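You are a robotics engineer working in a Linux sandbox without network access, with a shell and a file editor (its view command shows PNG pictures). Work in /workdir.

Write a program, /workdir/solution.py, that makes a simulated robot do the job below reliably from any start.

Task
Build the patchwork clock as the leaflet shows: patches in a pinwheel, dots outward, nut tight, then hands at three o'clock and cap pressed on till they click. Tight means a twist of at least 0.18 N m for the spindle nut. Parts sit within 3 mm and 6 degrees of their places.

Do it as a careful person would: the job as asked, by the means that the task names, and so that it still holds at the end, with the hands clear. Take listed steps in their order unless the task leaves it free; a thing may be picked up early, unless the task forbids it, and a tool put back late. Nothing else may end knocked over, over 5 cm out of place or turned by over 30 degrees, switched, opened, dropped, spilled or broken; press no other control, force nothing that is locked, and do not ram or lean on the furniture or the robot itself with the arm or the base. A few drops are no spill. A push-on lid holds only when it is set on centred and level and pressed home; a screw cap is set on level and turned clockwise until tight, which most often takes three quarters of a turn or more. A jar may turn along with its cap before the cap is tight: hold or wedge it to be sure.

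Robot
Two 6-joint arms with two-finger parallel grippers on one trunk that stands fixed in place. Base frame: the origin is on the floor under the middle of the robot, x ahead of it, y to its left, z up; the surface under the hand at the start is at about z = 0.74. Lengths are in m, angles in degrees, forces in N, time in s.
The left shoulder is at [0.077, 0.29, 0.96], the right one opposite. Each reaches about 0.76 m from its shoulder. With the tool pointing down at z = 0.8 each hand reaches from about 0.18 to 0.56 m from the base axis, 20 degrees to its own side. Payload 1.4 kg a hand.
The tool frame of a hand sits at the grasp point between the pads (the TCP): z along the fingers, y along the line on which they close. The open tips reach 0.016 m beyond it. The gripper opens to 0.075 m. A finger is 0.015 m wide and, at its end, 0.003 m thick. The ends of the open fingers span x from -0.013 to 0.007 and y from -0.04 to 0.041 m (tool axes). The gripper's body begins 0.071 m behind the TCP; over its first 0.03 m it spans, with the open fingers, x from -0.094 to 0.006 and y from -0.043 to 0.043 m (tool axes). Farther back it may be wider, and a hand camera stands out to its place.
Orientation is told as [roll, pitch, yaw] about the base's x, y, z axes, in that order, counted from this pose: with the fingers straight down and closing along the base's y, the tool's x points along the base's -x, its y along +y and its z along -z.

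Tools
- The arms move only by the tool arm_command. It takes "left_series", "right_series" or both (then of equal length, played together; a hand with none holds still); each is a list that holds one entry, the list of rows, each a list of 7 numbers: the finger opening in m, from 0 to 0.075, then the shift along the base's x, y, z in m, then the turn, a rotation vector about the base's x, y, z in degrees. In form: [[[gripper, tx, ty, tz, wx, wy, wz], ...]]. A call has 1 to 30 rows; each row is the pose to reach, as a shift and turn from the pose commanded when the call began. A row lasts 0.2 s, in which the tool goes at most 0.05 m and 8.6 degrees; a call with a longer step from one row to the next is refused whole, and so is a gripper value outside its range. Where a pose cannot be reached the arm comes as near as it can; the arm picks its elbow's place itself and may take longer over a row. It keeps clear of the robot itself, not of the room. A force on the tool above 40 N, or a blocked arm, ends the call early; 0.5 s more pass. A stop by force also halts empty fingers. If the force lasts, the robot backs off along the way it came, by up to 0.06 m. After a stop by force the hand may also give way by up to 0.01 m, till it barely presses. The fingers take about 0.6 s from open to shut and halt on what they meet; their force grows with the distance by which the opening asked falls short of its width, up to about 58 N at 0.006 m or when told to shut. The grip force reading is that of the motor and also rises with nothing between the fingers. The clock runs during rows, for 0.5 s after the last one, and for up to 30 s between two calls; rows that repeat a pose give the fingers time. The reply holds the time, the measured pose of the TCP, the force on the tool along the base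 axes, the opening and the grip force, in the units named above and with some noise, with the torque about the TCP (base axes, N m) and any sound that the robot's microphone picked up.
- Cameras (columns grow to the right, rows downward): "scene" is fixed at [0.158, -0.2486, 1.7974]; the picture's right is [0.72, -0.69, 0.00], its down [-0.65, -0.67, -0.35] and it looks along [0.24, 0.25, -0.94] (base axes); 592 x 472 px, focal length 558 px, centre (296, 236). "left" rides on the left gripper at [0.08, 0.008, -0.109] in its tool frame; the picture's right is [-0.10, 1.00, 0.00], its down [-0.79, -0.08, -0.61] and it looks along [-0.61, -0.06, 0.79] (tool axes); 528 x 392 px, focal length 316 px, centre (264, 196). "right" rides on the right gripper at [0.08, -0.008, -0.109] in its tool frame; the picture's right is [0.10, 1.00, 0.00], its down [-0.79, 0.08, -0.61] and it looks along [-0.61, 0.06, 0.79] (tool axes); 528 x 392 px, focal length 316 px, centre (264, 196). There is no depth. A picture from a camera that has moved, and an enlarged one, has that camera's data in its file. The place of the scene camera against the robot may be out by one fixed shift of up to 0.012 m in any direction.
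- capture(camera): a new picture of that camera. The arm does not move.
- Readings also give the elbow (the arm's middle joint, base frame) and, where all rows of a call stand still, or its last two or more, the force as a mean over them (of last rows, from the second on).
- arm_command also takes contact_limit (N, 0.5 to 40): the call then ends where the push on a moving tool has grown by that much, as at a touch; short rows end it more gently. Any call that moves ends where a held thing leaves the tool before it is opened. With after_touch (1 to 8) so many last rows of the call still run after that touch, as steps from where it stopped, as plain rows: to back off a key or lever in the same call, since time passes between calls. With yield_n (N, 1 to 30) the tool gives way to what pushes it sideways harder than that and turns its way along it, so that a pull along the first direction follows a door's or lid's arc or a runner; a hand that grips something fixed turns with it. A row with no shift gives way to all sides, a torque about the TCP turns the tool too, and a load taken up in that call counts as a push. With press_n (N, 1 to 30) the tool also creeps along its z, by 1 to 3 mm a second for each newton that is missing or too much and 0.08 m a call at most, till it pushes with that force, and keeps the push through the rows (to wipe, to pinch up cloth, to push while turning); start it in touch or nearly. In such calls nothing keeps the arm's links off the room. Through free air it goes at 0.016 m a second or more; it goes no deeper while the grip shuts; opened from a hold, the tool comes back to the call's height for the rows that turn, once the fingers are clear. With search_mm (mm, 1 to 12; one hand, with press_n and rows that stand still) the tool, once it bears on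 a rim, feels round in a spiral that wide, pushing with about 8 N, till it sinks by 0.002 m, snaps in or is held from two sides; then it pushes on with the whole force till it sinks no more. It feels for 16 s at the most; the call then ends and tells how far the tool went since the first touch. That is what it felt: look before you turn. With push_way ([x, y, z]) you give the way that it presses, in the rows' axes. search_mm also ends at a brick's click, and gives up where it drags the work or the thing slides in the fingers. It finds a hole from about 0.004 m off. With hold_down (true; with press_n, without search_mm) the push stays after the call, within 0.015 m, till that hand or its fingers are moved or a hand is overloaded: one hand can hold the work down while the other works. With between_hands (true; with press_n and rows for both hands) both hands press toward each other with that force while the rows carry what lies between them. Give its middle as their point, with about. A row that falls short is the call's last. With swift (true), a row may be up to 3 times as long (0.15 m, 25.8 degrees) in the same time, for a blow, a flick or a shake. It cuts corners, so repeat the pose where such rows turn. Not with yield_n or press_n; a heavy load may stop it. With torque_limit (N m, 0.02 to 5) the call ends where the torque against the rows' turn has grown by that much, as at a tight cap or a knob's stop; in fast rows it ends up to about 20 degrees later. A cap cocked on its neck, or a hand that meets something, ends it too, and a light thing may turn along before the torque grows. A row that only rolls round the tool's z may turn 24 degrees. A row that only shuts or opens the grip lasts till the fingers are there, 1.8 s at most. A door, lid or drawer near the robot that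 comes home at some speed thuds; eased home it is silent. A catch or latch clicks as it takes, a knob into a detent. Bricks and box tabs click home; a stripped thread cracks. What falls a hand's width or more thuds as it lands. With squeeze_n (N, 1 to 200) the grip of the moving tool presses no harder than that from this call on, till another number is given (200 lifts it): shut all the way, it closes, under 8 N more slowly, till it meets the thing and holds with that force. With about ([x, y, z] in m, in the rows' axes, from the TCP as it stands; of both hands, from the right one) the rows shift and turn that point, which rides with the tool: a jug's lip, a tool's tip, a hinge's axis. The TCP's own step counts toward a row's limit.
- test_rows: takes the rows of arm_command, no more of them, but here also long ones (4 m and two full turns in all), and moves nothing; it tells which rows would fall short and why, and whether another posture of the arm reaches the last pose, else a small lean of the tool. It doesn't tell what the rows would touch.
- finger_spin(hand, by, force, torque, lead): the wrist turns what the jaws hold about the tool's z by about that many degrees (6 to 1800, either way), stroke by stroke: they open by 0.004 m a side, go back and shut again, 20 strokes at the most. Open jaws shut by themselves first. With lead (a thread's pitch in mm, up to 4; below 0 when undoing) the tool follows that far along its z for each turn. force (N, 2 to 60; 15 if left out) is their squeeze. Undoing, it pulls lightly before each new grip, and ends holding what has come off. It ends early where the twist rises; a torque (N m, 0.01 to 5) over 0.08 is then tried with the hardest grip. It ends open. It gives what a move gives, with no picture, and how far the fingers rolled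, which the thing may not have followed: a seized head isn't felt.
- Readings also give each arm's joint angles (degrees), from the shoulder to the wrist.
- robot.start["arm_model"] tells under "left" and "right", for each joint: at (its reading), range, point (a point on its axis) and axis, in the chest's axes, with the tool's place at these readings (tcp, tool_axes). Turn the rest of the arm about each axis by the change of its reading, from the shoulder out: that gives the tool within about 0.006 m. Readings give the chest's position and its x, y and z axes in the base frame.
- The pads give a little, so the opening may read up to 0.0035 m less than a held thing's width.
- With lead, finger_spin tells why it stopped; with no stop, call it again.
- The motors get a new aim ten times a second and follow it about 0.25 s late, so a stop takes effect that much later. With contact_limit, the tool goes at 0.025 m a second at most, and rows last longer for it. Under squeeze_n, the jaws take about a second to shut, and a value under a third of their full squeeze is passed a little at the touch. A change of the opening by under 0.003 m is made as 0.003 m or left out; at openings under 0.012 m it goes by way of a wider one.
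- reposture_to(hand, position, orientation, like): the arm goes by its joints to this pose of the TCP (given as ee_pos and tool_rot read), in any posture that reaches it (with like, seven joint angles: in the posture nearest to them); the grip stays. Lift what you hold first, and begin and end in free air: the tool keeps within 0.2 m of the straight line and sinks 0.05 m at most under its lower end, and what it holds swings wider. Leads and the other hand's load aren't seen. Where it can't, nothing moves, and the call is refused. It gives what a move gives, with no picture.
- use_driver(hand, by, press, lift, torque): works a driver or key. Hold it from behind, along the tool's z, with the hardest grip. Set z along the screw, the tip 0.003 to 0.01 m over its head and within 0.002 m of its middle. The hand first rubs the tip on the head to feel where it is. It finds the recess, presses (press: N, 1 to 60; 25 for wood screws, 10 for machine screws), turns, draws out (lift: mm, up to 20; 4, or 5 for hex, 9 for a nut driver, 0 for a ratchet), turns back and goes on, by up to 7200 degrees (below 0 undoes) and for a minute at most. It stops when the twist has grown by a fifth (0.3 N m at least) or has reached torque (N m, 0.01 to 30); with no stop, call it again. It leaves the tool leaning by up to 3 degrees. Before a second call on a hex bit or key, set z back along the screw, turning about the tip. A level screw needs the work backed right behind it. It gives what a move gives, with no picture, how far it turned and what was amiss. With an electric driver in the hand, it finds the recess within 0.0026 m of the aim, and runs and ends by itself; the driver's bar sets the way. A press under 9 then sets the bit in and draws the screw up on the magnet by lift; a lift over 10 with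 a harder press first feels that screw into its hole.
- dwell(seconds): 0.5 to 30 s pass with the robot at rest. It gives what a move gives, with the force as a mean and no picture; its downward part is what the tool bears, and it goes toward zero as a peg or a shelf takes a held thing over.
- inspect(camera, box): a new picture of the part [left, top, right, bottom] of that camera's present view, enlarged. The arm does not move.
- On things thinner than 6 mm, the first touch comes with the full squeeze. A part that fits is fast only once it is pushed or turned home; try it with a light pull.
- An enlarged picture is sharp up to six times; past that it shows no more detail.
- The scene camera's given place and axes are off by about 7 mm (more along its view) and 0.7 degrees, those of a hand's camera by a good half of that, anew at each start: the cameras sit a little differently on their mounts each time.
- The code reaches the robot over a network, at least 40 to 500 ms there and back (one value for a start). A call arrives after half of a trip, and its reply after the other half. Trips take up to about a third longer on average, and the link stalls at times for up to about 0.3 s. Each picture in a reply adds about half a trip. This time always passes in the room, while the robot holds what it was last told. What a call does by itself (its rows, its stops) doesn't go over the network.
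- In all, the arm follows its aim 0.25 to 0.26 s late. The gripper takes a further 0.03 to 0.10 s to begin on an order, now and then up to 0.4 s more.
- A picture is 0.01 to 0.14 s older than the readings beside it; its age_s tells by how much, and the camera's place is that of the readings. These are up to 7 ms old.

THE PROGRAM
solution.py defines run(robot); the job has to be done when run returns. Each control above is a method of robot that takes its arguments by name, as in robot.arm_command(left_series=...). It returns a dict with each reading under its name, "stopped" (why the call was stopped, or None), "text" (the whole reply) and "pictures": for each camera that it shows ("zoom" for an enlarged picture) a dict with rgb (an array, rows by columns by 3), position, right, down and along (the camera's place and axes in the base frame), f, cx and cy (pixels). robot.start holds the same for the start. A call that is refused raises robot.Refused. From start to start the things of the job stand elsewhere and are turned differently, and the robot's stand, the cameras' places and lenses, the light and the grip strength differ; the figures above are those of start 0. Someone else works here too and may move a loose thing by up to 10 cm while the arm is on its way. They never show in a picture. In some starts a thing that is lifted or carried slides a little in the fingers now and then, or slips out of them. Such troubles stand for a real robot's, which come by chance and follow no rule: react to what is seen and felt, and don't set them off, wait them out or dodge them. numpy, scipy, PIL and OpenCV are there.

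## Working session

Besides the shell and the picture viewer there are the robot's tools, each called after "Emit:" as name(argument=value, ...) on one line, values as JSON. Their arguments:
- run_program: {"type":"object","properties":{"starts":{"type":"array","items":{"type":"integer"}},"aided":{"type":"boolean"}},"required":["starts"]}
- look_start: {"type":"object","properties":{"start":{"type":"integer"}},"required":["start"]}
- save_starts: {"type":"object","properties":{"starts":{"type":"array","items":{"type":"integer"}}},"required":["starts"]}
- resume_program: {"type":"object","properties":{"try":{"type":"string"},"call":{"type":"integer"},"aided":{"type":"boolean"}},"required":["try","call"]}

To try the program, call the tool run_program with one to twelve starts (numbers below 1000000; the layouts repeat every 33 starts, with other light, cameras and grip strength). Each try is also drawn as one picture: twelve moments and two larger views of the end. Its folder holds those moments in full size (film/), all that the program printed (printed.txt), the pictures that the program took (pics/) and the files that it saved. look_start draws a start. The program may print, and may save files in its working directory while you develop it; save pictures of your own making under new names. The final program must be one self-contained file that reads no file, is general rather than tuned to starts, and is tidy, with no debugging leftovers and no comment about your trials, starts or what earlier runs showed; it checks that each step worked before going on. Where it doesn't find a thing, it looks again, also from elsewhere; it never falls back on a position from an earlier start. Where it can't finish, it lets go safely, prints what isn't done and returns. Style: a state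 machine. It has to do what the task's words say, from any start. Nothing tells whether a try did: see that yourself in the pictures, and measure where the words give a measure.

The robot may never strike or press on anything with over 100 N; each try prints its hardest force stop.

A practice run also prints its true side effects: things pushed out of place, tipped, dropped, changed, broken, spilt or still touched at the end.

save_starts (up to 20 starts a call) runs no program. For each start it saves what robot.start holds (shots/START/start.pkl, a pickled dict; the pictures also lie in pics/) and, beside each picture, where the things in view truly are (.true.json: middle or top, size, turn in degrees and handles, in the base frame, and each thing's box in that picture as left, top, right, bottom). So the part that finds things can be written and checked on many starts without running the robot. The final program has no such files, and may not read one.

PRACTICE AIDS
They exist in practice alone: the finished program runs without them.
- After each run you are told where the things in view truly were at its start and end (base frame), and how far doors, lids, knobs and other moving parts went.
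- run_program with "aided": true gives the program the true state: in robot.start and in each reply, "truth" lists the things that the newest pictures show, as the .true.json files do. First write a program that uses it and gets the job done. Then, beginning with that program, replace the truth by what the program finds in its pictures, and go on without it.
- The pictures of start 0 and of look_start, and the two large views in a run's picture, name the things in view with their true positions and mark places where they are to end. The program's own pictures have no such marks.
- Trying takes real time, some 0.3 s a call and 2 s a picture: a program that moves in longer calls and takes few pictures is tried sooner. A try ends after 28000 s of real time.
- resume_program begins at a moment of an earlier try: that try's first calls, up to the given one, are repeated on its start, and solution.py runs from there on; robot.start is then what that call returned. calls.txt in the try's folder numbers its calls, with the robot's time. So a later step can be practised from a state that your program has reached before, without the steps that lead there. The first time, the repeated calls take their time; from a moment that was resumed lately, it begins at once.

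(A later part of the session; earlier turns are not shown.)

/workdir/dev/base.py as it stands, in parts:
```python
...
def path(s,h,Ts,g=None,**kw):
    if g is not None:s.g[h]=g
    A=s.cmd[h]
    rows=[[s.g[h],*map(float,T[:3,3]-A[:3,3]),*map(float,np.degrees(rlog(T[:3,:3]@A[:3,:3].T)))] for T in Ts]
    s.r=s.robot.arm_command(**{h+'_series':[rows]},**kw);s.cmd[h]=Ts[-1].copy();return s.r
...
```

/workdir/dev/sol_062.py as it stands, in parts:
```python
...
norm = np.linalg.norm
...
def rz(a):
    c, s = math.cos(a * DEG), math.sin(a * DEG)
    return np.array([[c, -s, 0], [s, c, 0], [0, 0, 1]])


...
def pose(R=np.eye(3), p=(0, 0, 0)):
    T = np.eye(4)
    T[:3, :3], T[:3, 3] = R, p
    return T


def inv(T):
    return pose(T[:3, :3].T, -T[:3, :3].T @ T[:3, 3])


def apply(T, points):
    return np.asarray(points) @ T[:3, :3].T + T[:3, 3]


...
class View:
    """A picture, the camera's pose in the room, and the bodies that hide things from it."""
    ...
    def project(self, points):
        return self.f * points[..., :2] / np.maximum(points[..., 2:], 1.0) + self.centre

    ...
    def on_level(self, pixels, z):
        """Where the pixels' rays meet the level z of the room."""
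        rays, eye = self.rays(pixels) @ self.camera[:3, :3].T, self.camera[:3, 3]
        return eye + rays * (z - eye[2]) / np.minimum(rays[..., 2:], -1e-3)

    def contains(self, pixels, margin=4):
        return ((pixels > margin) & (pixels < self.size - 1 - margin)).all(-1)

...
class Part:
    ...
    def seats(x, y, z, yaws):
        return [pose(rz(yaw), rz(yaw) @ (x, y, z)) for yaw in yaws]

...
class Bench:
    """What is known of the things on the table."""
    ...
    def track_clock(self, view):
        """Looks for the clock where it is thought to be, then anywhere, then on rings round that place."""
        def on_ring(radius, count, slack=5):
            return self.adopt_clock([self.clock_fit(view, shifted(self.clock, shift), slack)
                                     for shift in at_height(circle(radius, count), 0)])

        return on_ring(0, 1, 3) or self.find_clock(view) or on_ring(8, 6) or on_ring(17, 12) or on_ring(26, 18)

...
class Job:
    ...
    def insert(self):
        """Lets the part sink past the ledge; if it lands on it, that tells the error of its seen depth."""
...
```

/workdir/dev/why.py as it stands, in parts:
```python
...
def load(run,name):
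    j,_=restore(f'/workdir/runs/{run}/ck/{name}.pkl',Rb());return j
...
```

View /workdir/dev/m1.png

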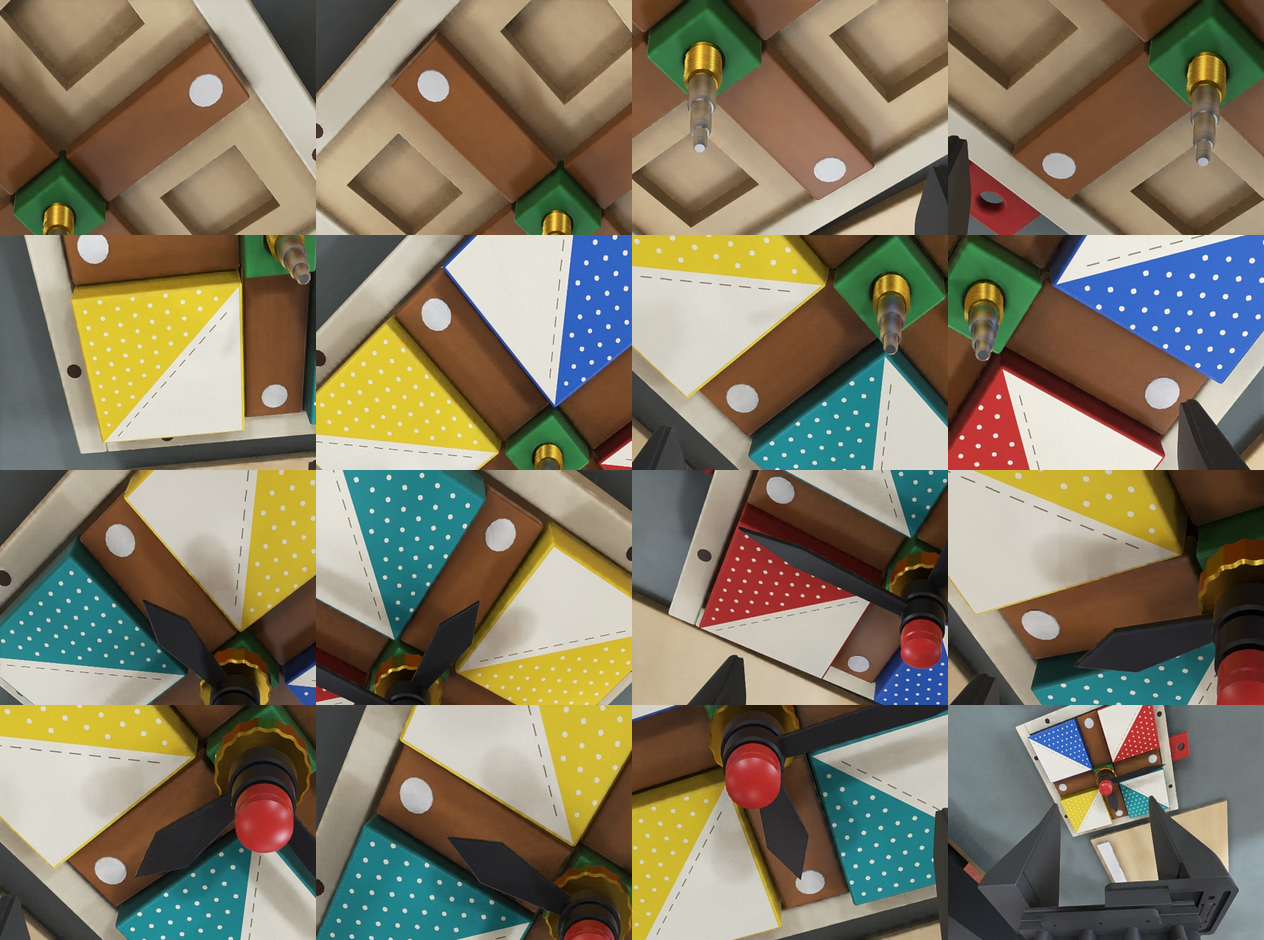

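```bash
cd /workdir && cat src/c_vision.py | sed -n 18,421p
```

```text
MOST_TINT = 1.0


def sample(image, pixels):
    pixels = pixels.astype(np.float32)
    return cv2.remap(image, pixels[..., 0], pixels[..., 1], cv2.INTER_LINEAR, borderMode=cv2.BORDER_REPLICATE)


class View:
    """A picture, the camera's pose in the room, and the bodies that hide things from it."""

    def __init__(self, picture, camera, gripper):
        self.rgb = np.ascontiguousarray(picture["rgb"], np.uint8)
        self.image = cv2.GaussianBlur(self.rgb.astype(np.float32), (0, 0), 0.8)
        self.f, self.centre = picture["f"], np.array([picture["cx"], picture["cy"]]) - 0.5
        self.size = np.array(self.rgb.shape[1::-1])
        self.camera, self.gripper, self.blockers = camera, gripper, gripper
        self._strengths = {}

    def behind(self, hulls):
        """The same view, allowing for more bodies of the room that hide things."""
        view, into_camera = copy.copy(self), inv(self.camera)
        view.blockers = self.gripper + [hull.moved(into_camera) for hull in hulls]
        return view

    def project(self, points):
        return self.f * points[..., :2] / np.maximum(points[..., 2:], 1.0) + self.centre

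    def rays(self, pixels):
        flat = (np.asarray(pixels, float) - self.centre) / self.f
        return unit(np.concatenate([flat, np.ones_like(flat[..., :1])], -1))

    def on_level(self, pixels, z):
        """Where the pixels' rays meet the level z of the room."""
        rays, eye = self.rays(pixels) @ self.camera[:3, :3].T, self.camera[:3, 3]
        return eye + rays * (z - eye[2]) / np.minimum(rays[..., 2:], -1e-3)

    def contains(self, pixels, margin=4):
        return ((pixels > margin) & (pixels < self.size - 1 - margin)).all(-1)

    def strength(self, colour):
        """How strongly each pixel shows a colour, and the least that a thing of that colour shows."""
        if colour not in self._strengths:
            if colour in COLOURS:
                (low, high), weights, least = COLOURS[colour]
                hue = cv2.cvtColor(self.image, cv2.COLOR_RGB2HSV)[..., 0]
                gate = np.clip(((high - low) / 2 + 3 - np.abs(wrap(hue - (low + high) / 2))) / 3, 0, 1)
                value = gate * cv2.transform(cv2.log(self.image + 10), np.array([weights], np.float32))
            elif colour == "black":
                red, green, blue = cv2.split(cv2.log((self.image + 10) / 265))
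                lightest = np.maximum(red, green)
                tint = np.maximum(lightest, blue) - np.minimum(np.minimum(red, green), blue)
                value, least = -lightest * np.clip((MOST_TINT - tint) / 0.4, 0.2, 1), BLACKEST_OTHER
            else:
                value, least = cv2.log((self.image[..., 0] + 10) / 265), -1.6
            self._strengths[colour] = value, least
        return self._strengths[colour]

    def paint(self, canvas, corners, value, origin=(0, 0), scale=1.0):
        pixels = np.clip((self.project(corners) - origin) * scale, -2e4, 2e4)
        cv2.fillConvexPoly(canvas, cv2.convexHull(np.rint(pixels * 8).astype(np.int32)), value, shift=3)

    def hidden(self):
        if "hidden" not in self._strengths:
            mask = np.zeros(self.rgb.shape[:2], np.uint8)
            for hull in self.gripper:
                self.paint(mask, hull.corners, 1)
            self._strengths["hidden"] = cv2.dilate(mask, np.ones((int(self.f / 70) | 1,) * 2, np.uint8)) > 0
        return self._strengths["hidden"]

    def shows(self, points):
        """Whether each point of the room is in the picture and not behind the gripper."""
        pixels = self.project(apply(inv(self.camera), points))
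        column, row = np.clip(pixels, 0, self.size - 1).astype(int).T
        return self.contains(pixels) & ~self.hidden()[row, column]

    def colour_at(self, colour, points):
        strength, least = self.strength(colour)
        return sample(strength, self.project(apply(inv(self.camera), points))[None])[0] > least

    def draw(self, shape, T, origin, scale, size):
        """A small picture of the labels that the shape would show."""
        canvas, eye = np.zeros((size, size), np.uint8), inv(T)[:3, 3]
        order = range(len(shape.pieces))
        for i in order if eye[2] > 0 else reversed(order):
            self.paint(canvas, apply(T, shape.pieces[i].corners), shape.labels[i], origin, scale)
        for corners, normal, label in shape.marks:
            if label == LIGHT and (eye - corners[0]) @ normal > 0:
                self.paint(canvas, apply(T, corners), label, origin, scale)
        return canvas


class Edges:
    """The edges of a shape at a pose, each matched to the likeliest edge of the picture near it."""

    def __init__(self, view, shape, T, reach):
        points, tangent, out, kind, weight, glossy = shape.visible_edges(T)
        pixels = view.project(points)
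        rays, distance = unit(points), norm(points, axis=1)
        keep = view.contains(pixels) & (first_hit(view.blockers, rays, 0.5) > distance)
        if shape.colour == "black":
            on_black = np.isfinite(first_hit([hull for hull in view.blockers if hull.black], rays, 0.5))
            kind = np.where(on_black, CREASE, kind)
        self.share_seen = weight[keep].sum() / max(weight.sum(), 1e-9)
        self.points, self.pixels, self.kind, self.weight = points[keep], pixels[keep], kind[keep], weight[keep]
        along = unit(view.project(self.points + 0.1 * tangent[keep]) - self.pixels)
        self.normal = along[:, ::-1] * (1, -1)
        outward = view.project(self.points + 0.1 * out[keep]) - self.pixels
        self.normal *= np.where((self.normal * outward).sum(1) < 0, -1, 1)[:, None]
        self.offset, self.quality, self.coloured = np.zeros((3, len(self.points)))
        if len(self.points):
            self._match(view, shape.edge_colour, along, glossy[keep], reach)

    def _match(self, view, colour, along, glossy, reach):
        window = int(np.clip(reach / 2.5, 3, 8))
        steps = np.arange(-reach - window, reach + window + 1)
        line = self.pixels[:, None] + steps[:, None] * self.normal[:, None]
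        profile = sum(sample(view.image, line + k * along[:, None]) for k in (-1.2, 0, 1.2)) / 3
        slope = norm(np.gradient(profile, axis=1), axis=2)
        middle = np.arange(window, len(steps) - window)

        def sides(values):
            total = np.cumsum(np.pad(values, ((0, 0), (1, 0))), axis=1)
            return ((total[:, middle] - total[:, middle - window]) / window,
                    (total[:, middle + window + 1] - total[:, middle + 1]) / window)

        strength, least = view.strength(colour)
        inner, outer = sides(sample(strength, line))
        light_in, light_out = sides(np.log(profile.min(2) + 10))
        peak, kind = slope[:, middle], self.kind[:, None]
        own = np.clip((inner - least) / 0.15 + 1, 0, 1)
        own_beyond, step = outer > least - 0.1, 4 * peak / (norm(profile[:, middle], axis=2) + 15)
        contrast = np.select([kind == OUTLINE, kind == LIGHT_INSIDE, kind == DARK_INSIDE],
                             [own * (inner - outer), light_in - light_out, light_out - light_in],
                             own * own_beyond * step)
        sheen = glossy[:, None] * (1 - own) * np.clip((np.exp(light_in) - 90) / 30, 0, 1)
        contrast = np.maximum(contrast, sheen * (own_beyond | (kind == OUTLINE)) * np.minimum(step, 0.1))
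        quality = np.tanh(contrast / 0.25) * np.clip((peak - 1.0) / 3, 0, 1)
        quality *= (peak >= slope[:, middle - 1]) & (peak > slope[:, middle + 1])
        best = (quality * np.sqrt(peak) * np.exp(-(steps[middle] / reach) ** 2)).argmax(1)
        rows, at = np.arange(len(best)), middle[best]
        before, here, after = (slope[rows, at + k] for k in (-1, 0, 1))
        self.offset = steps[at] + np.clip((after - before) / np.maximum(4 * here - 2 * (before + after), 1e-6), -1, 1)
        self.quality, self.coloured = quality[rows, best], own[rows, best]

    def jacobian(self, view, origin):
        """Pixels of offset for each millimetre and degree of a step of the pose."""
        depth = self.points[:, 2:]
        shift = np.c_[self.normal, -(self.normal * self.points[:, :2] / depth).sum(1)] * view.f / depth
        return np.c_[shift, np.cross(self.points - origin, shift) * DEG]

    def score(self, tolerance, among=True):
        weight = among * self.weight * np.where(self.kind == CREASE, 0.4, 1)
        found = weight * np.minimum(self.quality / 0.25, 1) * np.exp(-(self.offset / tolerance) ** 2 / 2)
        pale = found @ ((self.kind <= CREASE) & (self.coloured < 0.3))
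        sure = found.sum() - pale
        return (sure + min(0.8 * pale, 2 * sure)) / (weight.sum() + 2)


class Fit:
    """The pose of a shape in a camera's frame, refined on the edges of the picture."""

    def __init__(self, view, shape, T, slack, spread=(30, 30)):
        """Searches up to slack millimetres from T; spread is how far it is likely to be shifted and turned."""
        self.view, self.shape, self.start = view, shape, T
        scale = view.f / max(T[2, 3], 30)
        stiffness = np.diag(np.repeat(spread, 3) ** -2.0)
        if shape.bladed and shape.edge_on(T):
            stiffness[3:, 3:] += 10 * np.outer(T[:3, 2], T[:3, 2])
        reach, self.noise = min(slack * scale, 45), 0.35 + shape.roughness * scale
        last = max(3, int(3 * self.noise))
        reaches = []
        while reach > last:
            reaches.append(int(reach))
            reach *= 0.7
        for reach in reaches + [last] * 3:
            edges = Edges(view, shape, T, reach)
            J, pull, step = edges.jacobian(view, T[:3, 3]), step_between(T, self.start), np.zeros(6)
            for width in np.geomspace(reach * 0.6, max(reach / 6, self.noise), 4):
                weight = edges.weight * edges.quality / (1 + ((edges.offset - J @ step) / width / 1.5) ** 2) ** 2
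                weighted = J.T * weight / (2 * width) ** 2
                self.information = weighted @ J
                step = np.linalg.solve(self.information + stiffness, weighted @ edges.offset + stiffness @ pull)
            T = stepped(T, step / max(1, norm(step[3:]) / 10))
        self.T, self.edges = T, Edges(view, shape, T, last)
        self.score, self.share_seen = self.edges.score(1.5 * self.noise), self.edges.share_seen
        if shape.bladed and shape.edge_on(T):
            # Only the two ends of its hub tell a hand that is seen edge-on from any dark line.
            ends = np.abs(self.edges.normal @ unit(T[:2, 2])) < 0.3
            self.score *= min(self.edges.score(2.5 * self.noise, ends) + 0.15, 1)

    @property
    def in_room(self):
        return self.view.camera @ self.T

    @cached_property
    def on_body(self):
        return self.shape.pieces[-1].moved(self.T).distance(self.edges.points) < 1

    @property
    def body_score(self):
        """The score without the blade of a hand, which any dark line can feign."""
        return self.edges.score(1.5 * self.noise, self.on_body)

    @property
    def shows_blade(self):
        return (~self.on_body).sum() > 12 and self.edges.score(1.5 * self.noise, ~self.on_body) > 0.45

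    @property
    def outlines_blade(self):
        """Whether the blade's whole outline is found, point and all."""
        return self.edges.score(1.5 * self.noise, ~self.on_body & (self.edges.kind == OUTLINE)) > 0.85

    @property
    def lacks_print(self):
        return print_agreement(self.view, self.shape, self.T) < 0.33

    @property
    def shows_top(self):
        return self.T[:3, 2] @ self.T[:3, 3] < 0

    @property
    def shows_hole(self):
        """Whether the face that is turned to the camera is dark in its middle."""
        rings = [at_height(circle(radius), 2 * self.shape.middle[2] * self.shows_top) for radius in (1, 4.5)]
        inner, outer = sample(self.view.image[..., 0], self.view.project(apply(self.T, rings)))
        return np.percentile(inner, 30) < 0.6 * np.percentile(outer, 30)

    @property
    def standout(self):
        """By how much the body shows its colour more strongly than most of what lies round it."""
        corners = self.view.project(apply(self.T, self.shape.pieces[-1].corners))
        spokes = cv2.convexHull(corners.astype(np.float32))[:, 0] - corners.mean(0)
        strength, _ = self.view.strength(self.shape.colour)
        rings = sample(strength, corners.mean(0) + np.multiply.outer((0.3, 0.55, 0.8, 1.25, 1.45), spokes))
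        return np.percentile(np.median(rings[:3]) - rings[3:].min(0), 30)


def spots(view, colour, level, smallest, largest):
    """The places, at a level of the room, of the sharply bounded spots of a colour and a size in mm2."""
    strength, least = view.strength(colour)
    sharpness = cv2.morphologyEx(strength, cv2.MORPH_GRADIENT, np.ones((3, 3), np.uint8)) * ~view.hidden()
    found = []
    for threshold in least + np.arange(0, 1.5 if colour == "black" else 0.75, 0.12):
        mask = ((strength > threshold) & ~view.hidden()).astype(np.uint8)
        for contour in cv2.findContours(mask, cv2.RETR_LIST, cv2.CHAIN_APPROX_NONE)[0]:
            area, rim = -cv2.contourArea(contour, True), contour[:, 0]
            if area > 12:
                place = view.on_level(rim.mean(0), level)
                if smallest < area * (apply(inv(view.camera), place)[2] / view.f) ** 2 < largest:
                    found.append((np.percentile(sharpness[rim[:, 1], rim[:, 0]], [20, 50]).mean(), place))
    kept = []
    for clearness, place in sorted(found, key=lambda entry: -entry[0]):
        if clearness > 0.12 and all(norm(place - other) > 18 for other in kept):
            kept.append(place)
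    return kept


def edge_field(strength, seen, faint):
    """A field whose sum over a region tells how well sharp edges enclose it."""
    slope_y, slope_x = np.gradient(cv2.GaussianBlur(strength, (0, 0), 1))
    steepness = np.hypot(slope_x, slope_y)
    gain = seen * steepness / (steepness ** 2 + faint ** 2)
    return -np.gradient(slope_x * gain, axis=1) - np.gradient(slope_y * gain, axis=0)


def guesses(view, shape, place, rotations):
    """For each rotation, the pose near a place of the room whose outline fits best; the likeliest first."""
    size, centre = 48, shape.middle
    place = apply(inv(view.camera), place)
    scale = size * place[2] / (view.f * 1.15 * shape.span)
    origin = view.project(place) - size / 2 / scale
    crop = np.c_[np.eye(2) * 3 * scale, 1 + 3 * (size / 2 - origin * scale)]
    strength, least = view.strength(shape.colour)
    strength = cv2.warpAffine(strength, crop, (6 * size, 6 * size), borderMode=cv2.BORDER_REPLICATE)
    seen = cv2.warpAffine((~view.hidden()).astype(np.uint8), crop, (6 * size, 6 * size))
    field = edge_field(strength, seen * (cv2.dilate(strength, np.ones((7, 7))) > least), 0.04)
    field = cv2.GaussianBlur(cv2.resize(field, (2 * size, 2 * size), interpolation=cv2.INTER_AREA), (0, 0), 0.6)
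    found = []
    for R in rotations:
        R = view.camera[:3, :3].T @ R
        T = pose(R, place - R @ centre)
        drawn = (view.draw(shape, T, origin - 1 / (3 * scale), 3 * scale, 3 * size) == BODY).astype(np.float32)
        drawn = cv2.resize(drawn, (size, size), interpolation=cv2.INTER_AREA)
        _, match, _, at = cv2.minMaxLoc(cv2.matchTemplate(field, drawn, cv2.TM_CCORR))
        shift = np.r_[(np.array(at) - size / 2) / scale * place[2] / view.f, 0]
        found.append((match / (np.hypot(*np.gradient(drawn)).sum() + 1) ** 0.6, shifted(T, shift)))
    return [T for _, T in sorted(found, key=lambda entry: -entry[0])]


def followed(view, shape, T, slack, spread=(6, 3)):
    """A fit near a pose in the room; the search is widened up to the slack if a narrow one fails."""
    T = inv(view.camera) @ T
    fit = Fit(view, shape, T, min(slack, 5), spread)
    if slack > 5:
        for shift in at_height(circle(0.7 * slack, 8), 0):
            if fit.score < 0.55:
                fit = max(fit, Fit(view, shape, shifted(T, shift), 5, spread), key=by_score)
    return fit


def better(fit, other):
    """The other fit if it is clearly better, and not just for taking more of its edges to be hidden."""
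    return other if other.score * min(other.share_seen / max(fit.share_seen, 0.01), 1) > fit.score + 0.03 else fit


def polished(fit):
    """The best of a fit and of new fits begun near it."""
    upward, tilts = fit.T[:3, 2], [(3, np.r_[0, 0, 0, 7 * axis]) for axis in (X, -X, Y, -Y)]
    shifts = [(4, np.r_[shift * upward, 0, 0, 0]) for shift in (6, -6)]
    for slack, step in [(6, np.zeros(6)), *shifts, *tilts, (1.5, np.zeros(6))]:
        if fit.score < 0.85:
            fit = better(fit, Fit(fit.view, fit.shape, stepped(fit.T, step), slack))
    return turned_by_print(fit) if fit.shape.faces else fit


def turned_by_print(fit):
    """Of the poses that have the same outline as a fit, the one that the print or the tenon clearly speaks for."""
    flips = [np.eye(4), pose(rx(180), Z * fit.shape.corners[:, 2].max())]
    turns = [pose(rz(yaw)) @ flip for flip in flips for yaw in range(0, 360, fit.shape.outline_symmetry)]
    agreement = np.nan_to_num([print_agreement(fit.view, fit.shape, fit.T @ T) - 0.2 * (T[2, 2] < 0) for T in turns])
    if agreement.max() > max(agreement[0], 0.05) + 0.25:
        note("  print turned", agreement)  #DEV
        return Fit(fit.view, fit.shape, fit.T @ turns[agreement.argmax()], 3)
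    return fit


def right_way_up(fit):
    """Sets right the fit of a cap or a hand, which look much the same on their other face."""
    if fit.shape.blind_hole and not fit.shape.edge_on(fit.T) and fit.shows_hole == fit.shows_top:
        return Fit(fit.view, fit.shape, fit.T @ pose(rx(180), 2 * fit.shape.middle), 2)
    if fit.shape.bladed:
        T = fit.in_room
        flat = inv(fit.view.camera) @ pose(rz(math.atan2(T[1, 0], T[0, 0]) / DEG), apply(T, Z) - Z)
        for start, spread in ((fit.T @ pose(rx(180), 2 * Z), 30), (flat, 3)):
            fit = better(fit, Fit(fit.view, fit.shape, start, 4, (30, spread)))
    return fit


def print_agreement(view, shape, T):
    """The correlation of the picture's lightness with a shape's print or tenon at a pose; nan if neither shows."""
    for normal, points, light in shape.faces:
        points = apply(T, points)
        pixels = view.project(points)
        seen = view.contains(pixels) & (first_hit(view.blockers, unit(points), 1) > norm(points, axis=1))
        if unit(points.mean(0)) @ T[:3, :3] @ normal < -0.2 and min(seen[light].sum(), seen[~light].sum()) > 8:
            colours = sample(view.image, pixels[None])[0][seen]
            covariance = np.cov(2 * colours.min(1) - colours.max(1), light[seen])
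            return covariance[0, 1] / math.sqrt((covariance[0, 0] + 50) * (covariance[1, 1] + 0.005))
    return math.nan


def fused(T, fits):
    """The pose near T of a carrier, from fits of things that ride on it, each with its play in the carrier's axes."""
    information, pull, axes = np.diag([0.01] * 3 + [0.2] * 3), np.zeros(6), np.kron(np.eye(2), T[:3, :3])
    for fit, play in fits:
        lever = np.eye(6)
        lever[:3, 3:] = np.cross(np.eye(3), fit.start[:3, 3] - T[:3, 3]).T * DEG
        depth = np.r_[unit(fit.T[:3, 3]), 0, 0, 0] * norm(play[:3])
        doubt = axes * play ** 2 @ axes.T + np.outer(depth, depth)
        weight = lever.T @ np.linalg.solve(np.eye(6) + fit.information @ doubt, fit.information)
        information, pull = information + weight @ lever, pull + weight @ step_between(fit.start, fit.T)
    return stepped(T, np.linalg.solve(information, pull))


def by_score(fit):
    return fit.score


def dark_dots(view):
    """The pixels of small dark dots on a light ground."""
    grey = view.image[..., 0]
    ground = cv2.morphologyEx(grey, cv2.MORPH_CLOSE, np.ones((15, 15), np.uint8))
    mask = ((grey < 0.72 * ground) & (ground > 110) & ~view.hidden()).astype(np.uint8)
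    _, _, boxes, middles = cv2.connectedComponentsWithStats(mask)
    width, height, area = boxes[:, 2:].T
    return middles[(area > 2) & (area > 0.45 * width * height) & (np.maximum(width, height) < 16)]


def clock_guesses(view):
    """Poses of the clock, but for a number of quarter turns, that suit the dots in a view."""
    pixels = dark_dots(view)
    places = view.on_level(pixels, CLOCK_FLOOR + RIM_DOTS[0, 2])
    pixels, seen = pixels[on_bench(places)], places[on_bench(places), :2] @ (1, 1j)
    model, found = RIM_DOTS[:, :2] @ (1, 1j), {}
    for (a, b), (i, j) in itertools.product(itertools.permutations(seen, 2), [(0, 1), (1, 2), (0, 2), (1, 3)]):
        factor = (b - a) / (model[j] - model[i])
        if 0.85 < abs(factor) < 1.15:
            gaps = np.abs((a + (model - model[i]) * factor)[:, None] - seen)
            near = gaps.min(1) < 9
            if near.sum() >= 4:
                found[frozenset(gaps.argmin(1)[near])] = RIM_DOTS[near], pixels[gaps.argmin(1)[near]]
    for points, matched in sorted(found.values(), key=lambda entry: -len(entry[0]))[:4]:
        flat = (matched - view.centre) / view.f
        _, vectors, shifts, _ = cv2.solvePnPGeneric(points, flat, np.eye(3), None, flags=cv2.SOLVEPNP_IPPE)
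        for vector, shift in zip(vectors, shifts):
            T = view.camera @ pose(turn(vector.ravel() / DEG), shift.ravel())
            if tilt_of(T) < 14 and abs(T[2, 3] - CLOCK_FLOOR) < 50:
                yield T


def on_bench(points):
    """Whether points lie over the part of the table that is in front of the leaflet."""
    return (points[..., 0] > 160) & (points[..., 0] < 720) & (np.abs(points[..., 1]) < 580)
```

```bash
cd /workdir && cat src/e_world.py
```

```text
from d_arm import *  #DEV


# ---------------------------------------------------------------- the parts and the bench

SNAPPING = ("hand", "cap")
FASTENED = ("nut", *SNAPPING)
PASSED = 1.6  # how far below a ledge a part must be seen to count as past it
POCKET_LEDGES = {"strip": [(6.0, 0.4)], "patch": [(8.4, 1.2), (6.0, 0.4)]}
FAIR, SURE = 0.72, 0.8  # the scores from which a sighting is acted on, and is not doubted
TUMBLED = 52.0  # the tilt from which a part has to be set upright first
PLAY = {"patch": np.array([0.5, 0.5, 0.15, 0.3, 0.3, 1.2]), "nut": np.array([0.2, 0.2, 0.4, 3, 3, 90])}


class Part:
    """A part, where it is (None while that is unknown) and how it is gripped and seated."""

    def __init__(self, kind, name, shape, seats, tips, hole=0.0, symmetry=360):
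        self.kind, self.name, self.shape = kind, name, shape
        self.seats = seats          # poses in the clock's frame, any of which will do
        self.tips = tips            # height of the fingertips over its origin
        self.symmetry = symmetry    # the turn after which it looks the same; 0 if it is round
        self.on_spindle = hole > 0
        # The heights over its seat at which it can catch on the way down, each with the play it has there.
        self.ledges = [(top - seats[0][2, 3], hole - radius) for top, radius in SPINDLE_STEPS
                       if 0 < hole - radius < (5 if top == SPINDLE_TOP else 2.5)] or POCKET_LEDGES[kind]
        self.body = shape.pieces[-1].corners
        self.hub = self.body.mean(0)
        self.foot = shape.corners[:, 2].min()
        self.T = self.seat = self.last_seen = None
        self.belief, self.askew, self.failed_grasps = 0.0, False, []
        self.attempts = self.searches = self.relays = self.fastenings = 0

    def above(self, seat, height=None):
        """A pose on the way down to a seat; without a height, one that is clear of the spindle."""
        if height is None:
            height = SPINDLE_TOP + 16 - seat[2, 3] - self.foot
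        return shifted(seat, height * Z + unit(seat[:3, 3] * (1, 1, 0)) * np.clip(height / 2 - 5, 0, 8))

    def next_ledge(self, height):
        return next((ledge for ledge in self.ledges if ledge[0] < height + PASSED), self.ledges[-1])

    def sits(self, T, seat, eye):
        """Whether a pose that is seen from a point, both in the clock's frame, is that of a seat but for its turn."""
        shift, sight = (T - seat)[:3, 3], unit(T[:3, 3] - eye)
        shift -= sight * np.clip(shift @ sight, -3, 3)
        return (np.abs(shift) < (1.8, 1.8, 1.2)).all() and tilt_of(T) < (13 if self.on_spindle else 3.5)

    def clamped(self, T, way):
        """What becomes of a pose in the tool's frame when the fingers shut, roughly some way in the part's frame."""
        by_rim = self.kind in FASTENED and abs(way[2]) < 0.8
        across = unit(way * (1, 1, 0)) if by_rim else np.sign(way) * (np.abs(way) == np.abs(way).max())
        R = turn_onto(T[:3, :3] @ across, Y) @ T[:3, :3]
        return pose(R, apply(T, self.hub) * (1, 0, 1) - R @ self.hub)

    def lies_at(self, T, belief=1.0):
        self.T, self.seat, self.belief = T, None, belief

    def lose(self):
        if self.T is not None:
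            self.last_seen = self.T[:3, 3]
        self.lies_at(None, 0.0)

    def resting_rotations(self, tumbled):
        if tumbled:
            leans = [rx(90), rx(180)]
            if self.symmetry == 360:
                leans += [rx(-90), rx(135), rx(-135), ry(90), ry(-90), ry(18), ry(-18), rx(18), rx(-18)]
        elif self.kind == "hand":
            leans = [rx(a) for a in (0, 40, -40, 90, -90, 180)] + [ry(20), ry(-25)]
        else:
            leans = [rx(a) for a in ((0, 43, -43) if self.kind == "strip" else (0,))]
        return [rz(yaw) @ lean for lean in leans for yaw in range(0, 360 if tumbled else self.symmetry or 1, 10)]

    def turned_like(self, T, other):
        """Of the poses that look the same as T, the one nearest to another."""
        yaw = yaw_of(inv(T) @ other)
        return T @ pose(rz(yaw - wrap(yaw, self.symmetry) if self.symmetry else yaw))

    def upright(self, T):
        """The square and the nut are alike on both faces; a round part is taken to lean along its x."""
        if self.kind in ("square", "nut") and T[2, 2] < 0:
            T = T @ pose(rx(180), 2 * self.shape.middle)
        return T if self.symmetry else T @ pose(rz(math.atan2(T[2, 1], T[2, 0]) / DEG))


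def parts_in_order():
    def seats(x, y, z, yaws):
        return [pose(rz(yaw), rz(yaw) @ (x, y, z)) for yaw in yaws]

    quarters, all_round = range(0, 360, 90), range(0, 360, 15)
    return [
        Part("square", "centre square", square_shape(), seats(0, 0, 0, np.add(quarters, 1.5)), 10, 5.65, 90),
        *[Part("strip", f"strip {i + 1}", strip_shape(), seats(PITCH, 0, 0, quarters), 1.5) for i in range(4)],
        *[Part("patch", f"{colour} patch", patch_shape(colour), seats(PITCH, PITCH, 0, [-90 * i]), 9.5)
          for i, colour in enumerate(("red", "teal", "yellow", "blue"))],
        Part("nut", "nut", nut_shape(), seats(0, 0, 18, all_round), 2, 5.53, 0),
        Part("hand", "hour hand", hand_shape(8.95, 3.88, 32.3, 6.37, 45.85), seats(0, 0, 29, [-90]), 1.5, 3.84),
        Part("hand", "minute hand", hand_shape(7.95, 2.85, 48, 3.9, 67.8), seats(0, 0, 39, [0]), 1.5, 2.86),
        Part("cap", "cap", cap_shape(), seats(0, 0, 49, all_round), 1.5, 1.85, 0),
    ]


class Slab:
    """A level board or bar on which parts lie."""

    def __init__(self, T, half):
        self.T, self.half = T, np.array(half, float)
        across = [np.linspace(-half, half, int(half / 2) + 1) for half in self.half]
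        self.skin = apply(T, at_height(np.array(list(itertools.product(*across))), 0))

    def level(self, points, margin):
        inside = (np.abs(apply(inv(self.T), points)[:, :2]) < self.half + margin).all(1)
        return np.where(inside, self.T[2, 3], TABLE)


class Bench:
    """What is known of the things on the table."""

    CELLS = np.mgrid[150:750:2.0, -550:600:2.0, TABLE + 6:TABLE + 7].T[0].swapaxes(0, 1)
    TAB = at_height(np.array(list(itertools.product((97, 101), (-10, -7, 7, 10)))), -7)

    def __init__(self):
        self.parts, self.clock_shape = parts_in_order(), clock_shape()
        self.clock, self.clock_lost, self.tab_votes = None, True, np.zeros(4)
        self.slabs, self.board_edges = [], np.zeros((2, *self.CELLS.shape[:2]), np.float32)
        self.false_alarms = []

    def bodies(self, but, clock=None):
        """The shapes and poses of the known things but one; the clock may be supposed to be at another pose."""
        clock = self.clock if clock is None else clock
        things = [(part.shape, part.T if part.seat is None else clock @ part.seat) for part in self.parts]
        return [(shape, T) for shape, T in things + [(self.clock_shape, clock)] if T is not None and shape is not but]

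    def hulls(self, but, near, clock=None):
        return [hull for shape, T in self.bodies(but, clock) if norm(T[:3, 3] - near) < 150 for hull in shape.hulls(T)]

    def obstacles(self, but=None):
        return np.vstack([apply(T, shape.skin) for shape, T in self.bodies(but)] + [slab.skin for slab in self.slabs])

    def level(self, points, margin=0.0):
        return np.max([np.full(len(points), TABLE)] + [slab.level(points, margin) for slab in self.slabs], axis=0)

    def over_clock(self, point, margin=0.0):
        return np.abs(apply(inv(self.clock), point)[:2]).max() < 82 + margin

    def near_leaflet(self, points):
        """The leaflet leans back behind the parts board."""
        return (points[:, 0] > self.slabs[1].T[0, 3] + 200 + 0.25 * (points[:, 2] - TABLE)).any()

    def past_leaflet(self, point):
        """How far a point lies past the line from which a thing that is seen there may be a picture in the leaflet."""
        x, y, _ = point - (self.slabs[0].T + self.slabs[1].T)[:3, 3] / 2
        return max(x - 165, 0) * (abs(y) < 250)

    def next_part(self):
        """The leaflet's next part; of the strips, one that may be lying in the others' way comes first."""
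        loose = [part for part in self.parts if part.seat is None]
        if loose and loose[0].kind == "strip":
            return min((part for part in loose if part.kind == "strip"),
                       key=lambda part: (part.searches, -2 if part.T is None else -int(self.over_clock(part.T[:3, 3]))))
        return next(iter(loose), None)

    def seated(self, kind):
        return [part for part in self.parts if part.seat is not None and part.kind == kind]

    def free_seats(self, part):
        taken = [other.seat for other in self.seated("strip") if part.kind == "strip"]
        return [seat for seat in part.seats if all(norm(seat[:3, 3] - T[:3, 3]) > 10 for T in taken)]

    def seat_near(self, part):
        """The free seat in which a part may be sitting already, if any."""
        T = inv(self.clock) @ part.T
        if part.fastenings or part.kind not in FASTENED:
            return next((seat for seat in self.free_seats(part) if norm((seat - T)[:3, 3]) < 8), None)
        return None

    def threaded(self, part, T):
        """Whether the spindle goes through the part at a pose."""
        x, y, z = apply(inv(self.clock), T[:3, 3])
        return part.on_spindle and math.hypot(x, y) < part.body[:, 0].max() - 1 and z < SPINDLE_TOP - 1

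    # The clock

    def clock_fit(self, view, clock, slack):
        """Fits the clock near a pose; the patches and the nut that sit on it count within their play."""
        T, seated = inv(view.camera) @ clock, [part for part in self.parts if part.seat is not None]
        things = [(self.clock_shape, np.eye(4), np.zeros(6))]
        things += [(part.shape, part.seat, PLAY[part.kind]) for part in seated if part.kind in PLAY]
        views = [view.behind(self.hulls(shape, clock[:3, 3], clock)) for shape, _, _ in things]
        for reach in (slack, 2)[:len(things)]:
            fits = [Fit(seen, shape, T @ seat, reach, (reach, 2)) for seen, (shape, seat, _) in zip(views, things)]
            shown = [(fit, play) for fit, (_, _, play) in zip(fits, things) if fit.share_seen > 0.05]
            T = fused(T, [(fit, play) for fit, play in shown if fit.score > 0.5])
        show("clock", *fits)  #DEV
        fits[0].T, fits[0].score = T, np.median([fit.score for fit, _ in shown] or 0)
        return fits[0]

    def adopt_clock(self, fits):
        fit = max((fit for fit in fits if fit.score > 0.55), key=by_score, default=None)
        if fit:
            self.clock, self.clock_lost = levelled(fit.in_room), False
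        return fit

    def track_clock(self, view):
        """Looks for the clock where it is thought to be, then anywhere, then on rings round that place."""
        def on_ring(radius, count, slack=5):
            return self.adopt_clock([self.clock_fit(view, shifted(self.clock, shift), slack)
                                     for shift in at_height(circle(radius, count), 0)])

        return on_ring(0, 1, 3) or self.find_clock(view) or on_ring(8, 6) or on_ring(17, 12) or on_ring(26, 18)

    def find_clock(self, view):
        """Looks for the clock anywhere in a view; it is taken to have turned as little as can be."""
        yaw = 0 if self.clock is None else yaw_of(self.clock)
        return self.adopt_clock(self.clock_fit(view, T @ pose(rz(90 * round(wrap(yaw - yaw_of(T)) / 90))), 4)
                                for T in clock_guesses(view))

    def note_tab(self, fit):
        for quarter in range(4):
            points = apply(fit.in_room @ pose(rz(90 * quarter)), self.TAB)
            self.tab_votes[quarter] += (fit.view.shows(points) * (fit.view.colour_at("red", points) - 0.4)).mean()

    # The boards

    def note_boards(self, view):
        cells = self.CELLS.reshape(-1, 3)
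        image = sample(view.image, view.project(apply(inv(view.camera), self.CELLS))) + 10
        rays = unit(apply(inv(view.camera), cells))
        clock = self.clock_shape.pieces[-1].moved(inv(view.camera) @ self.clock)
        seen = (view.shows(cells) & np.isinf(clock.entry(rays, 3))).reshape(image.shape[:2])
        seen = cv2.erode(seen.astype(np.uint8), np.ones((5, 5), np.uint8))
        self.board_edges += edge_field(np.log(image[..., 0]) - 0.7 * np.log(image[..., 2]), seen, 0.02), seen

    def map_boards(self):
        """The patch board lies left of the clock; the parts board, with a bar along its near side, right of it."""
        edges, looks = self.board_edges
        field = cv2.GaussianBlur(edges / (cv2.dilate(looks, np.ones((5, 5))) + 0.5), (0, 0), 0.8)
        middles, self.slabs = self.CELLS[80:-80, 80:-80], []
        from_clock = middles - self.clock[:3, 3]
        for half, side in ((100, 1), (115, -1)):
            found = []
            for yaw in range(-20, 21):
                outline = rectangle(half, half) @ rz(yaw)[:2, :2].T / 2 + 80
                drawn = cv2.fillConvexPoly(np.zeros((161, 161), np.float32),
                                           np.rint(outline[:, ::-1] * 8).astype(np.int32), 1, shift=3)
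                match = cv2.matchTemplate(field, drawn, cv2.TM_CCORR)
                match *= (from_clock[..., 1] * side > 80) & (np.abs(from_clock).max(2) > half + 55)
                found.append((match.max(), yaw, tuple(middles.reshape(-1, 3)[match.argmax()])))
            _, yaw, middle = max(found)
            self.slabs.append(Slab(pose(rz(yaw), middle), (half, half)))
            note("board", max(found)[0], yaw, np.array(middle))  #DEV
        self.slabs.append(Slab(self.slabs[1].T @ pose(p=(-95, 0, 7)), (11, 101)))

    # The loose parts

    def scan(self, arm, wanted=None):
        """Checks the things that an arm's camera shows, and looks there for the missing ones."""
        view = arm.look()
        eye = view.camera[:3, 3]
        if view.shows(apply(self.clock, RIM_DOTS)).sum() >= 4 and angle(eye - self.clock[:3, 3], Z) < 62:
            self.track_clock(view)
        for part in self.parts:
            if part.T is not None and view.shows(apply(part.T, part.shape.corners)).all():
                behind = view.behind(self.hulls(part.shape, part.T[:3, 3]))
                fit = followed(behind, part.shape, part.T, 12)
                if fit.score < 0.4 and fit.share_seen > 0.8 and angle(eye - part.T[:3, 3], Z) < 65:
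                    note("lost", part.name, fit.score)  #DEV
                    part.lose()
        for colour in dict.fromkeys(part.shape.colour for part in self.sought()):
            tumbled = wanted is not None and wanted.shape.colour == colour
            area = np.prod(np.ptp(self.sought(colour)[0].shape.corners, axis=0)[:2])
            places = [place for place in spots(view, colour, TABLE + 14, 0.07 * area, 2.5 * area)
                      if on_bench(place) and self.past_leaflet(place) < 45 and not self.explained(view, place, colour)]
            for place in sorted(places, key=self.past_leaflet)[:6]:
                raised = eye + (place - eye) * (CLOCK_FLOOR + 22 - eye[2]) / (place[2] - eye[2])
                for spot in [raised] * int(self.over_clock(raised, 10)) + [place]:
                    if self.sought(colour) and not self.explained(view, spot, colour):
                        self.identify(arm, spot, self.sought(colour), tumbled)
        show("scan", view=view)  #DEV

    def close_look(self, arm, part, T, slack, spread=(4, 4)):
        """Fits a part near a pose in an enlarged picture."""
        view = arm.zoom(apply(T, part.shape.corners), 6 + slack).behind(self.hulls(part.shape, T[:3, 3]))
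        fit = followed(view, part.shape, T, slack, spread)
        if fit.score < 0.55 or fit.body_score < 0.3 or slack > 2:
            fit = polished(fit)
        show(part.name, fit)  #DEV
        return fit

    def recheck_round(self, arm, part, sighted):
        """Maps a part and its neighbours anew; the shift that they have in common is the arm's own error."""
        seen = {part: sighted}
        for other in self.parts:
            if other is not part and other.T is not None:
                T = shifted(other.T, (sighted - part.T)[:3, 3])
                corners = apply(T, other.shape.corners)
                if norm(corners - sighted[:3, 3], axis=1).min() < 60 and arm.shows(corners).mean() > 0.7:
                    fit = self.close_look(arm, other, T, 5)
                    if fit.score > 0.55:
                        seen[other] = other.turned_like(fit.in_room, T)
                    elif fit.score < 0.3 and fit.share_seen > 0.7:
                        note("lost near", other.name, fit.score)  #DEV
                        other.lose()
        drift = np.median([(T - each.T)[:3, 3] for each, T in seen.items()], axis=0)
        for each, T in seen.items():
            each.T = self.rested(each, shifted(T, -drift))

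    def sought(self, colour=None):
        """The parts that are missing or in doubt, the most doubtful first."""
        return sorted((part for part in self.parts if part.seat is None and part.belief < SURE
                       and colour in (None, part.shape.colour)), key=lambda part: part.belief)

    def explained(self, view, place, colour):
        """Whether a spot of colour belongs to a thing that is known already."""
        hulls = [Hull(apply(T, shape.corners)) for shape, T in self.bodies(self.clock_shape)
                 if shape.colour == colour or not self.over_clock(T[:3, 3])]
        hulls += self.clock_shape.hulls(self.clock)[:1]
        into_camera = inv(view.camera)
        ray = unit(apply(into_camera, place))[None]
        return np.isfinite(first_hit([hull.moved(into_camera) for hull in hulls], ray, 2))[0]

    def identify(self, arm, place, candidates, tumbled):
        """Takes a close look at a place and records the candidate that lies there, if any."""
        view = arm.zoom(place[None], 0.75 * max(part.shape.span for part in candidates) + 6)
        found = []
        for part in {part.shape.span: part for part in reversed(candidates)}.values():
            behind = view.behind(self.hulls(part.shape, place))
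            for lean in {False, tumbled}:
                starts = guesses(view, part.shape, place, part.resting_rotations(lean))
                fits = [Fit(behind, part.shape, T, 3) for T in starts[:8 if lean or part.kind == "hand" else 3]]
                fit = max(fits, key=lambda fit: fit.score + 2 * self.credit(part, fit))
                if fit.score > 0.3:
                    fit = polished(right_way_up(fit))
                    found.append((self.credit(part, fit) - 0.05 * lean, fit, part))
                    keep(f"identify {part.name} {lean}", view=fit.view, T=fit.T, belief=found[-1][0], index=self.parts.index(part))  #DEV
                    note("identify", part.name, lean, fit.score, fit.body_score, fit.share_seen, found[-1][0], fit.in_room[:3, 3], tilt_of(fit.in_room))  #DEV
        belief, fit, part = max(found, key=lambda entry: entry[0], default=(0, None, None))
        show("identify " + candidates[0].name, *[fit] if fit else [], view=view)  #DEV
        if belief > 0.5 and belief > part.belief + 0.08:
            part.lies_at(self.rested(part, part.upright(fit.in_room)), belief)

    def credit(self, part, fit):
        """A fit's score, lessened by what speaks against the part lying so."""
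        T, place = fit.in_room, fit.in_room[:3, 3]
        height = apply(T, part.shape.corners)[:, 2].min() - TABLE
        highest = 62 + 25 * self.threaded(part, T) if self.over_clock(place, 10) else 22
        edge_on = part.kind in ("nut", "hand") and part.shape.edge_on(fit.T)
        faint = part.kind == "hand" and fit.standout < 0.25 and not fit.outlines_blade
        hidden = fit.share_seen < (0.45 if part.searches else 0.7)
        if not -14 < height < highest or edge_on or faint or hidden or self.mistaken(part, T):
            return 0.0
        alarms = sum(kind == part.kind and norm((place - other)[:2]) < 25 for kind, other in self.false_alarms)
        propped = tilt_of(T) > TUMBLED and abs(wrap(tilt_of(T), 90)) > 10
        doubts = min(alarms, 2) + propped + 2 * fit.lacks_print + self.past_leaflet(place) / 15
        return min(fit.score, fit.body_score + 0.2) - 0.1 * doubts

    def mistaken(self, part, T):
        """Whether another part of the same colour is known to be where a part seems to be."""
        return any(shape.colour == part.shape.colour
                   and shape.pieces[-1].distance(apply(inv(other) @ T, part.hub[None]))[0] < 3
                   for shape, other in self.bodies(part.shape))

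    def doubt(self, part):
        """Drops a part from the map, and notes that its place may have been a false alarm."""
        self.false_alarms.append((part.kind, part.T[:3, 3]))
        part.lose()

    def rested(self, part, T):
        """A seen pose, moved up or down until the part rests on what is under it."""
        if tilt_of(T) < (10 if part.kind == "cap" else 4):
            T = pose(turn_onto(T[:3, 2], Z) @ T[:3, :3], T[:3, 3])
        if self.over_clock(T[:3, 3], 10):
            return T
        points = apply(T, part.shape.skin)
        rises = [(self.level(points, margin) - points[:, 2]).max() for margin in (-5, 5)]
        return shifted(T, Z * np.clip(np.clip(0, *rises), -7, 14))
```

```bash
cd /workdir && cat > dev/when.py <<'E'
import sys,json,glob,os
sys.path.insert(0,'/workdir/dev')
import importlib.util
spec=importlib.util.spec_from_file_location('sol','/workdir/dev/sol_062.py'); S=importlib.util.module_from_spec(spec); sys.modules['sol']=S; spec.loader.exec_module(S)
from sol import *
from PIL import Image
d=sys.argv[1]; a,b=int(sys.argv[2]),int(sys.argv[3])
fs=sorted(glob.glob(d+'/pics/*.json'),key=lambda f:int(os.path.basename(f).split('_')[0]))
B=Bench(); 
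for p in B.parts:
    if p.kind=='patch': p.seat=p.seats[0]
st=B.parts[1]
for f in fs:
    n=os.path.basename(f)[:-5]; k=int(n.split('_')[0])
    if not a<=k<=b or 'zoom' in n or 'scene' in n: continue
    j=json.load(open(f)); j['rgb']=np.array(Image.open(f[:-5]+'.png').convert('RGB'))
    cam=pose(np.c_[j['right'],j['down'],j['along']],np.array(j['position'])*1000)
    v=View(j,cam,[])
    B.clock=pose(rz(-2),(436,49,770))
    fit=B.track_clock(v)
    if not fit: print(n,'-'); continue
    C=fit.in_room; seat=st.seats[3]
    dot=apply(C@seat,[19,0,8.5]); px=v.project(apply(inv(cam),dot))
    if not v.contains(px,12): print(n,'out'); continue
    x,y=px.round().astype(int); r=20
    y0=max(y-r,0);x0=max(x-r,0)
    crop=v.rgb[y0:y+r,x0:x+r].min(2)>120
    nn,lab,stats,cen=cv2.connectedComponentsWithStats(crop.astype(np.uint8))
    i=1+np.argmin(norm(cen[1:]+(x0,y0)-px,axis=1)) if nn>1 else 0
    P=apply(inv(C@seat),v.on_level(cen[i]+(x0,y0),dot[2]))
    print(n,round(fit.score,2),(P[:2]-(19,0)).round(1),stats[i,4])
E
python3 dev/when.py runs/062_start309 760 1230 | awk '{printf "%s | ", $0} END{print ""}' | fold -w 220
```

```text
760_left 0.75 [0.4 0.2] 103 | 764_left 0.75 [ 0.4 -0.2] 109 | 776_left 0.76 [ 0.3 -0.2] 172 | 796_right 0.66 [0.4 0. ] 319 | 799_right 0.67 [0.4 0. ] 353 | 802_right 0.67 [0.5 0. ] 353 | 806_right 0.69 [0.4 0.2] 347 | 80
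8_right 0.66 [-0.1 -0.1] 365 | 810_right 0.67 [-0.1 -0. ] 376 | 812_right 0.67 [-0.1 -0.1] 383 | 814_right 0.67 [ 0.4 -0.1] 388 | 818_right 0.66 [ 0.1 -0. ] 389 | 820_right 0.67 [ 0.6 -0.1] 388 | 823_right 0.67 [ 0.1 -0.
 ] 381 | 825_right 0.67 [ 0.2 -0.1] 397 | 827_right 0.67 [ 0.5 -0.1] 409 | 834_right 0.66 [ 0.5 -0.2] 413 | 854_left 0.7 [0.2 0.2] 411 | 857_left 0.7 [0.1 0. ] 493 | 859_left 0.7 [ 0.6 -0.6] 359 | 869_left 0.69 [0.2 0.3]
 415 | 872_left 0.69 [ 0.2 -0. ] 493 | 874_left 0.7 [ 1.2 -0.8] 269 | 883_left 0.68 [0.2 0.3] 422 | 886_left 0.7 [0.1 0. ] 494 | 889_left 0.69 [ 0.9 -0.7] 332 | 891_left 0.7 [0.2 0.1] 483 | 893_left 0.7 [0.1 0. ] 485 | 9
02_left 0.72 [0.2 0.3] 429 | 905_left 0.7 [0.1 0.1] 500 | 907_left 0.7 [0.2 0. ] 460 | 917_left 0.73 [0.2 0.3] 418 | 920_left 0.69 [0.2 0.2] 471 | 929_left 0.72 [0.2 0.2] 428 | 932_left 0.7 [0.1 0.1] 496 | 934_left 0.71 
[0.1 0.1] 473 | 944_left 0.72 [0.2 0.3] 422 | 947_left 0.71 [0.1 0. ] 509 | 949_left 0.7 [ 0.3 -0.2] 432 | 958_left 0.7 [-0.9  1. ] 437 | 961_left 0.71 [-1.   0.8] 539 | 963_left 0.71 [-1.   0.8] 531 | 973_left 0.72 [-0.
9  0.9] 460 | 976_left 0.7 [-1.   0.8] 552 | 978_left 0.71 [-1.   0.8] 514 | 980_left 0.7 [-1.   0.8] 532 | 982_left 0.7 [-1.   0.8] 528 | 984_left 0.7 [-1.   0.8] 525 | 993_left 0.71 [-0.9  0.9] 463 | 996_left 0.7 [-1. 
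  0.7] 527 | 998_left 0.7 [-1.   0.8] 516 | 1010_left 0.62 [0.3 0.3] 102 | 1035_left 0.68 [14.6  5. ] 35 | 1038_left 0.71 [19.   3.6] 44 | 1040_left 0.67 [16.3  4.5] 61 | 1042_left 0.68 [16.1  4.6] 71 | 1044_left 0.67 [1
5.   3.6] 70 | 1050_left 0.64 [1.1 1.1] 51 | 1053_left 0.69 [14.4  4.8] 65 | 1057_left 0.63 [1.2 2.6] 41 | 1059_left 0.66 [1.2 3.5] 24 | 1062_left 0.64 [1.1 4.2] 9 | 1064_left 0.64 [1.1 4.4] 5 | 1066_left 0.63 [1.3 4.4] 
7 | 1072_left 0.66 [-9.4 -5.7] 6 | 1083_left 0.74 [1.9 2.1] 42 | 1125_left 0.71 [0.3 0.8] 165 | 1128_left 0.71 [0.1 0.9] 180 | 1130_left 0.7 [0.2 1. ] 181 | 1132_left 0.71 [0.2 0.9] 188 | 1134_left 0.71 [0.2 0.8] 188 | 1
137_left 0.71 [0.2 0.9] 188 | 1140_left 0.73 [0.4 1. ] 179 | 1142_left 0.71 [0.2 0.9] 185 | 1146_left 0.72 [0.3 1. ] 193 | 1148_left 0.72 [0.1 0.8] 190 | 1150_left 0.72 [0.1 0.9] 201 | 1153_left 0.72 [0.1 0.8] 200 | 1156
_left 0.72 [0.2 1. ] 195 | 1158_left 0.72 [0.2 1. ] 198 | 1164_left 0.72 [0.3 1. ] 196 | 1169_left 0.72 [0.4 1. ] 186 | 1179_left 0.68 [0.3 0.9] 170 | 1198_right out | 1201_right out | 1203_right out | 1205_right out | 1
207_right out | 1213_right out | 1222_right out | 1226_right 0.62 [-0.3  0.8] 194 | 
```

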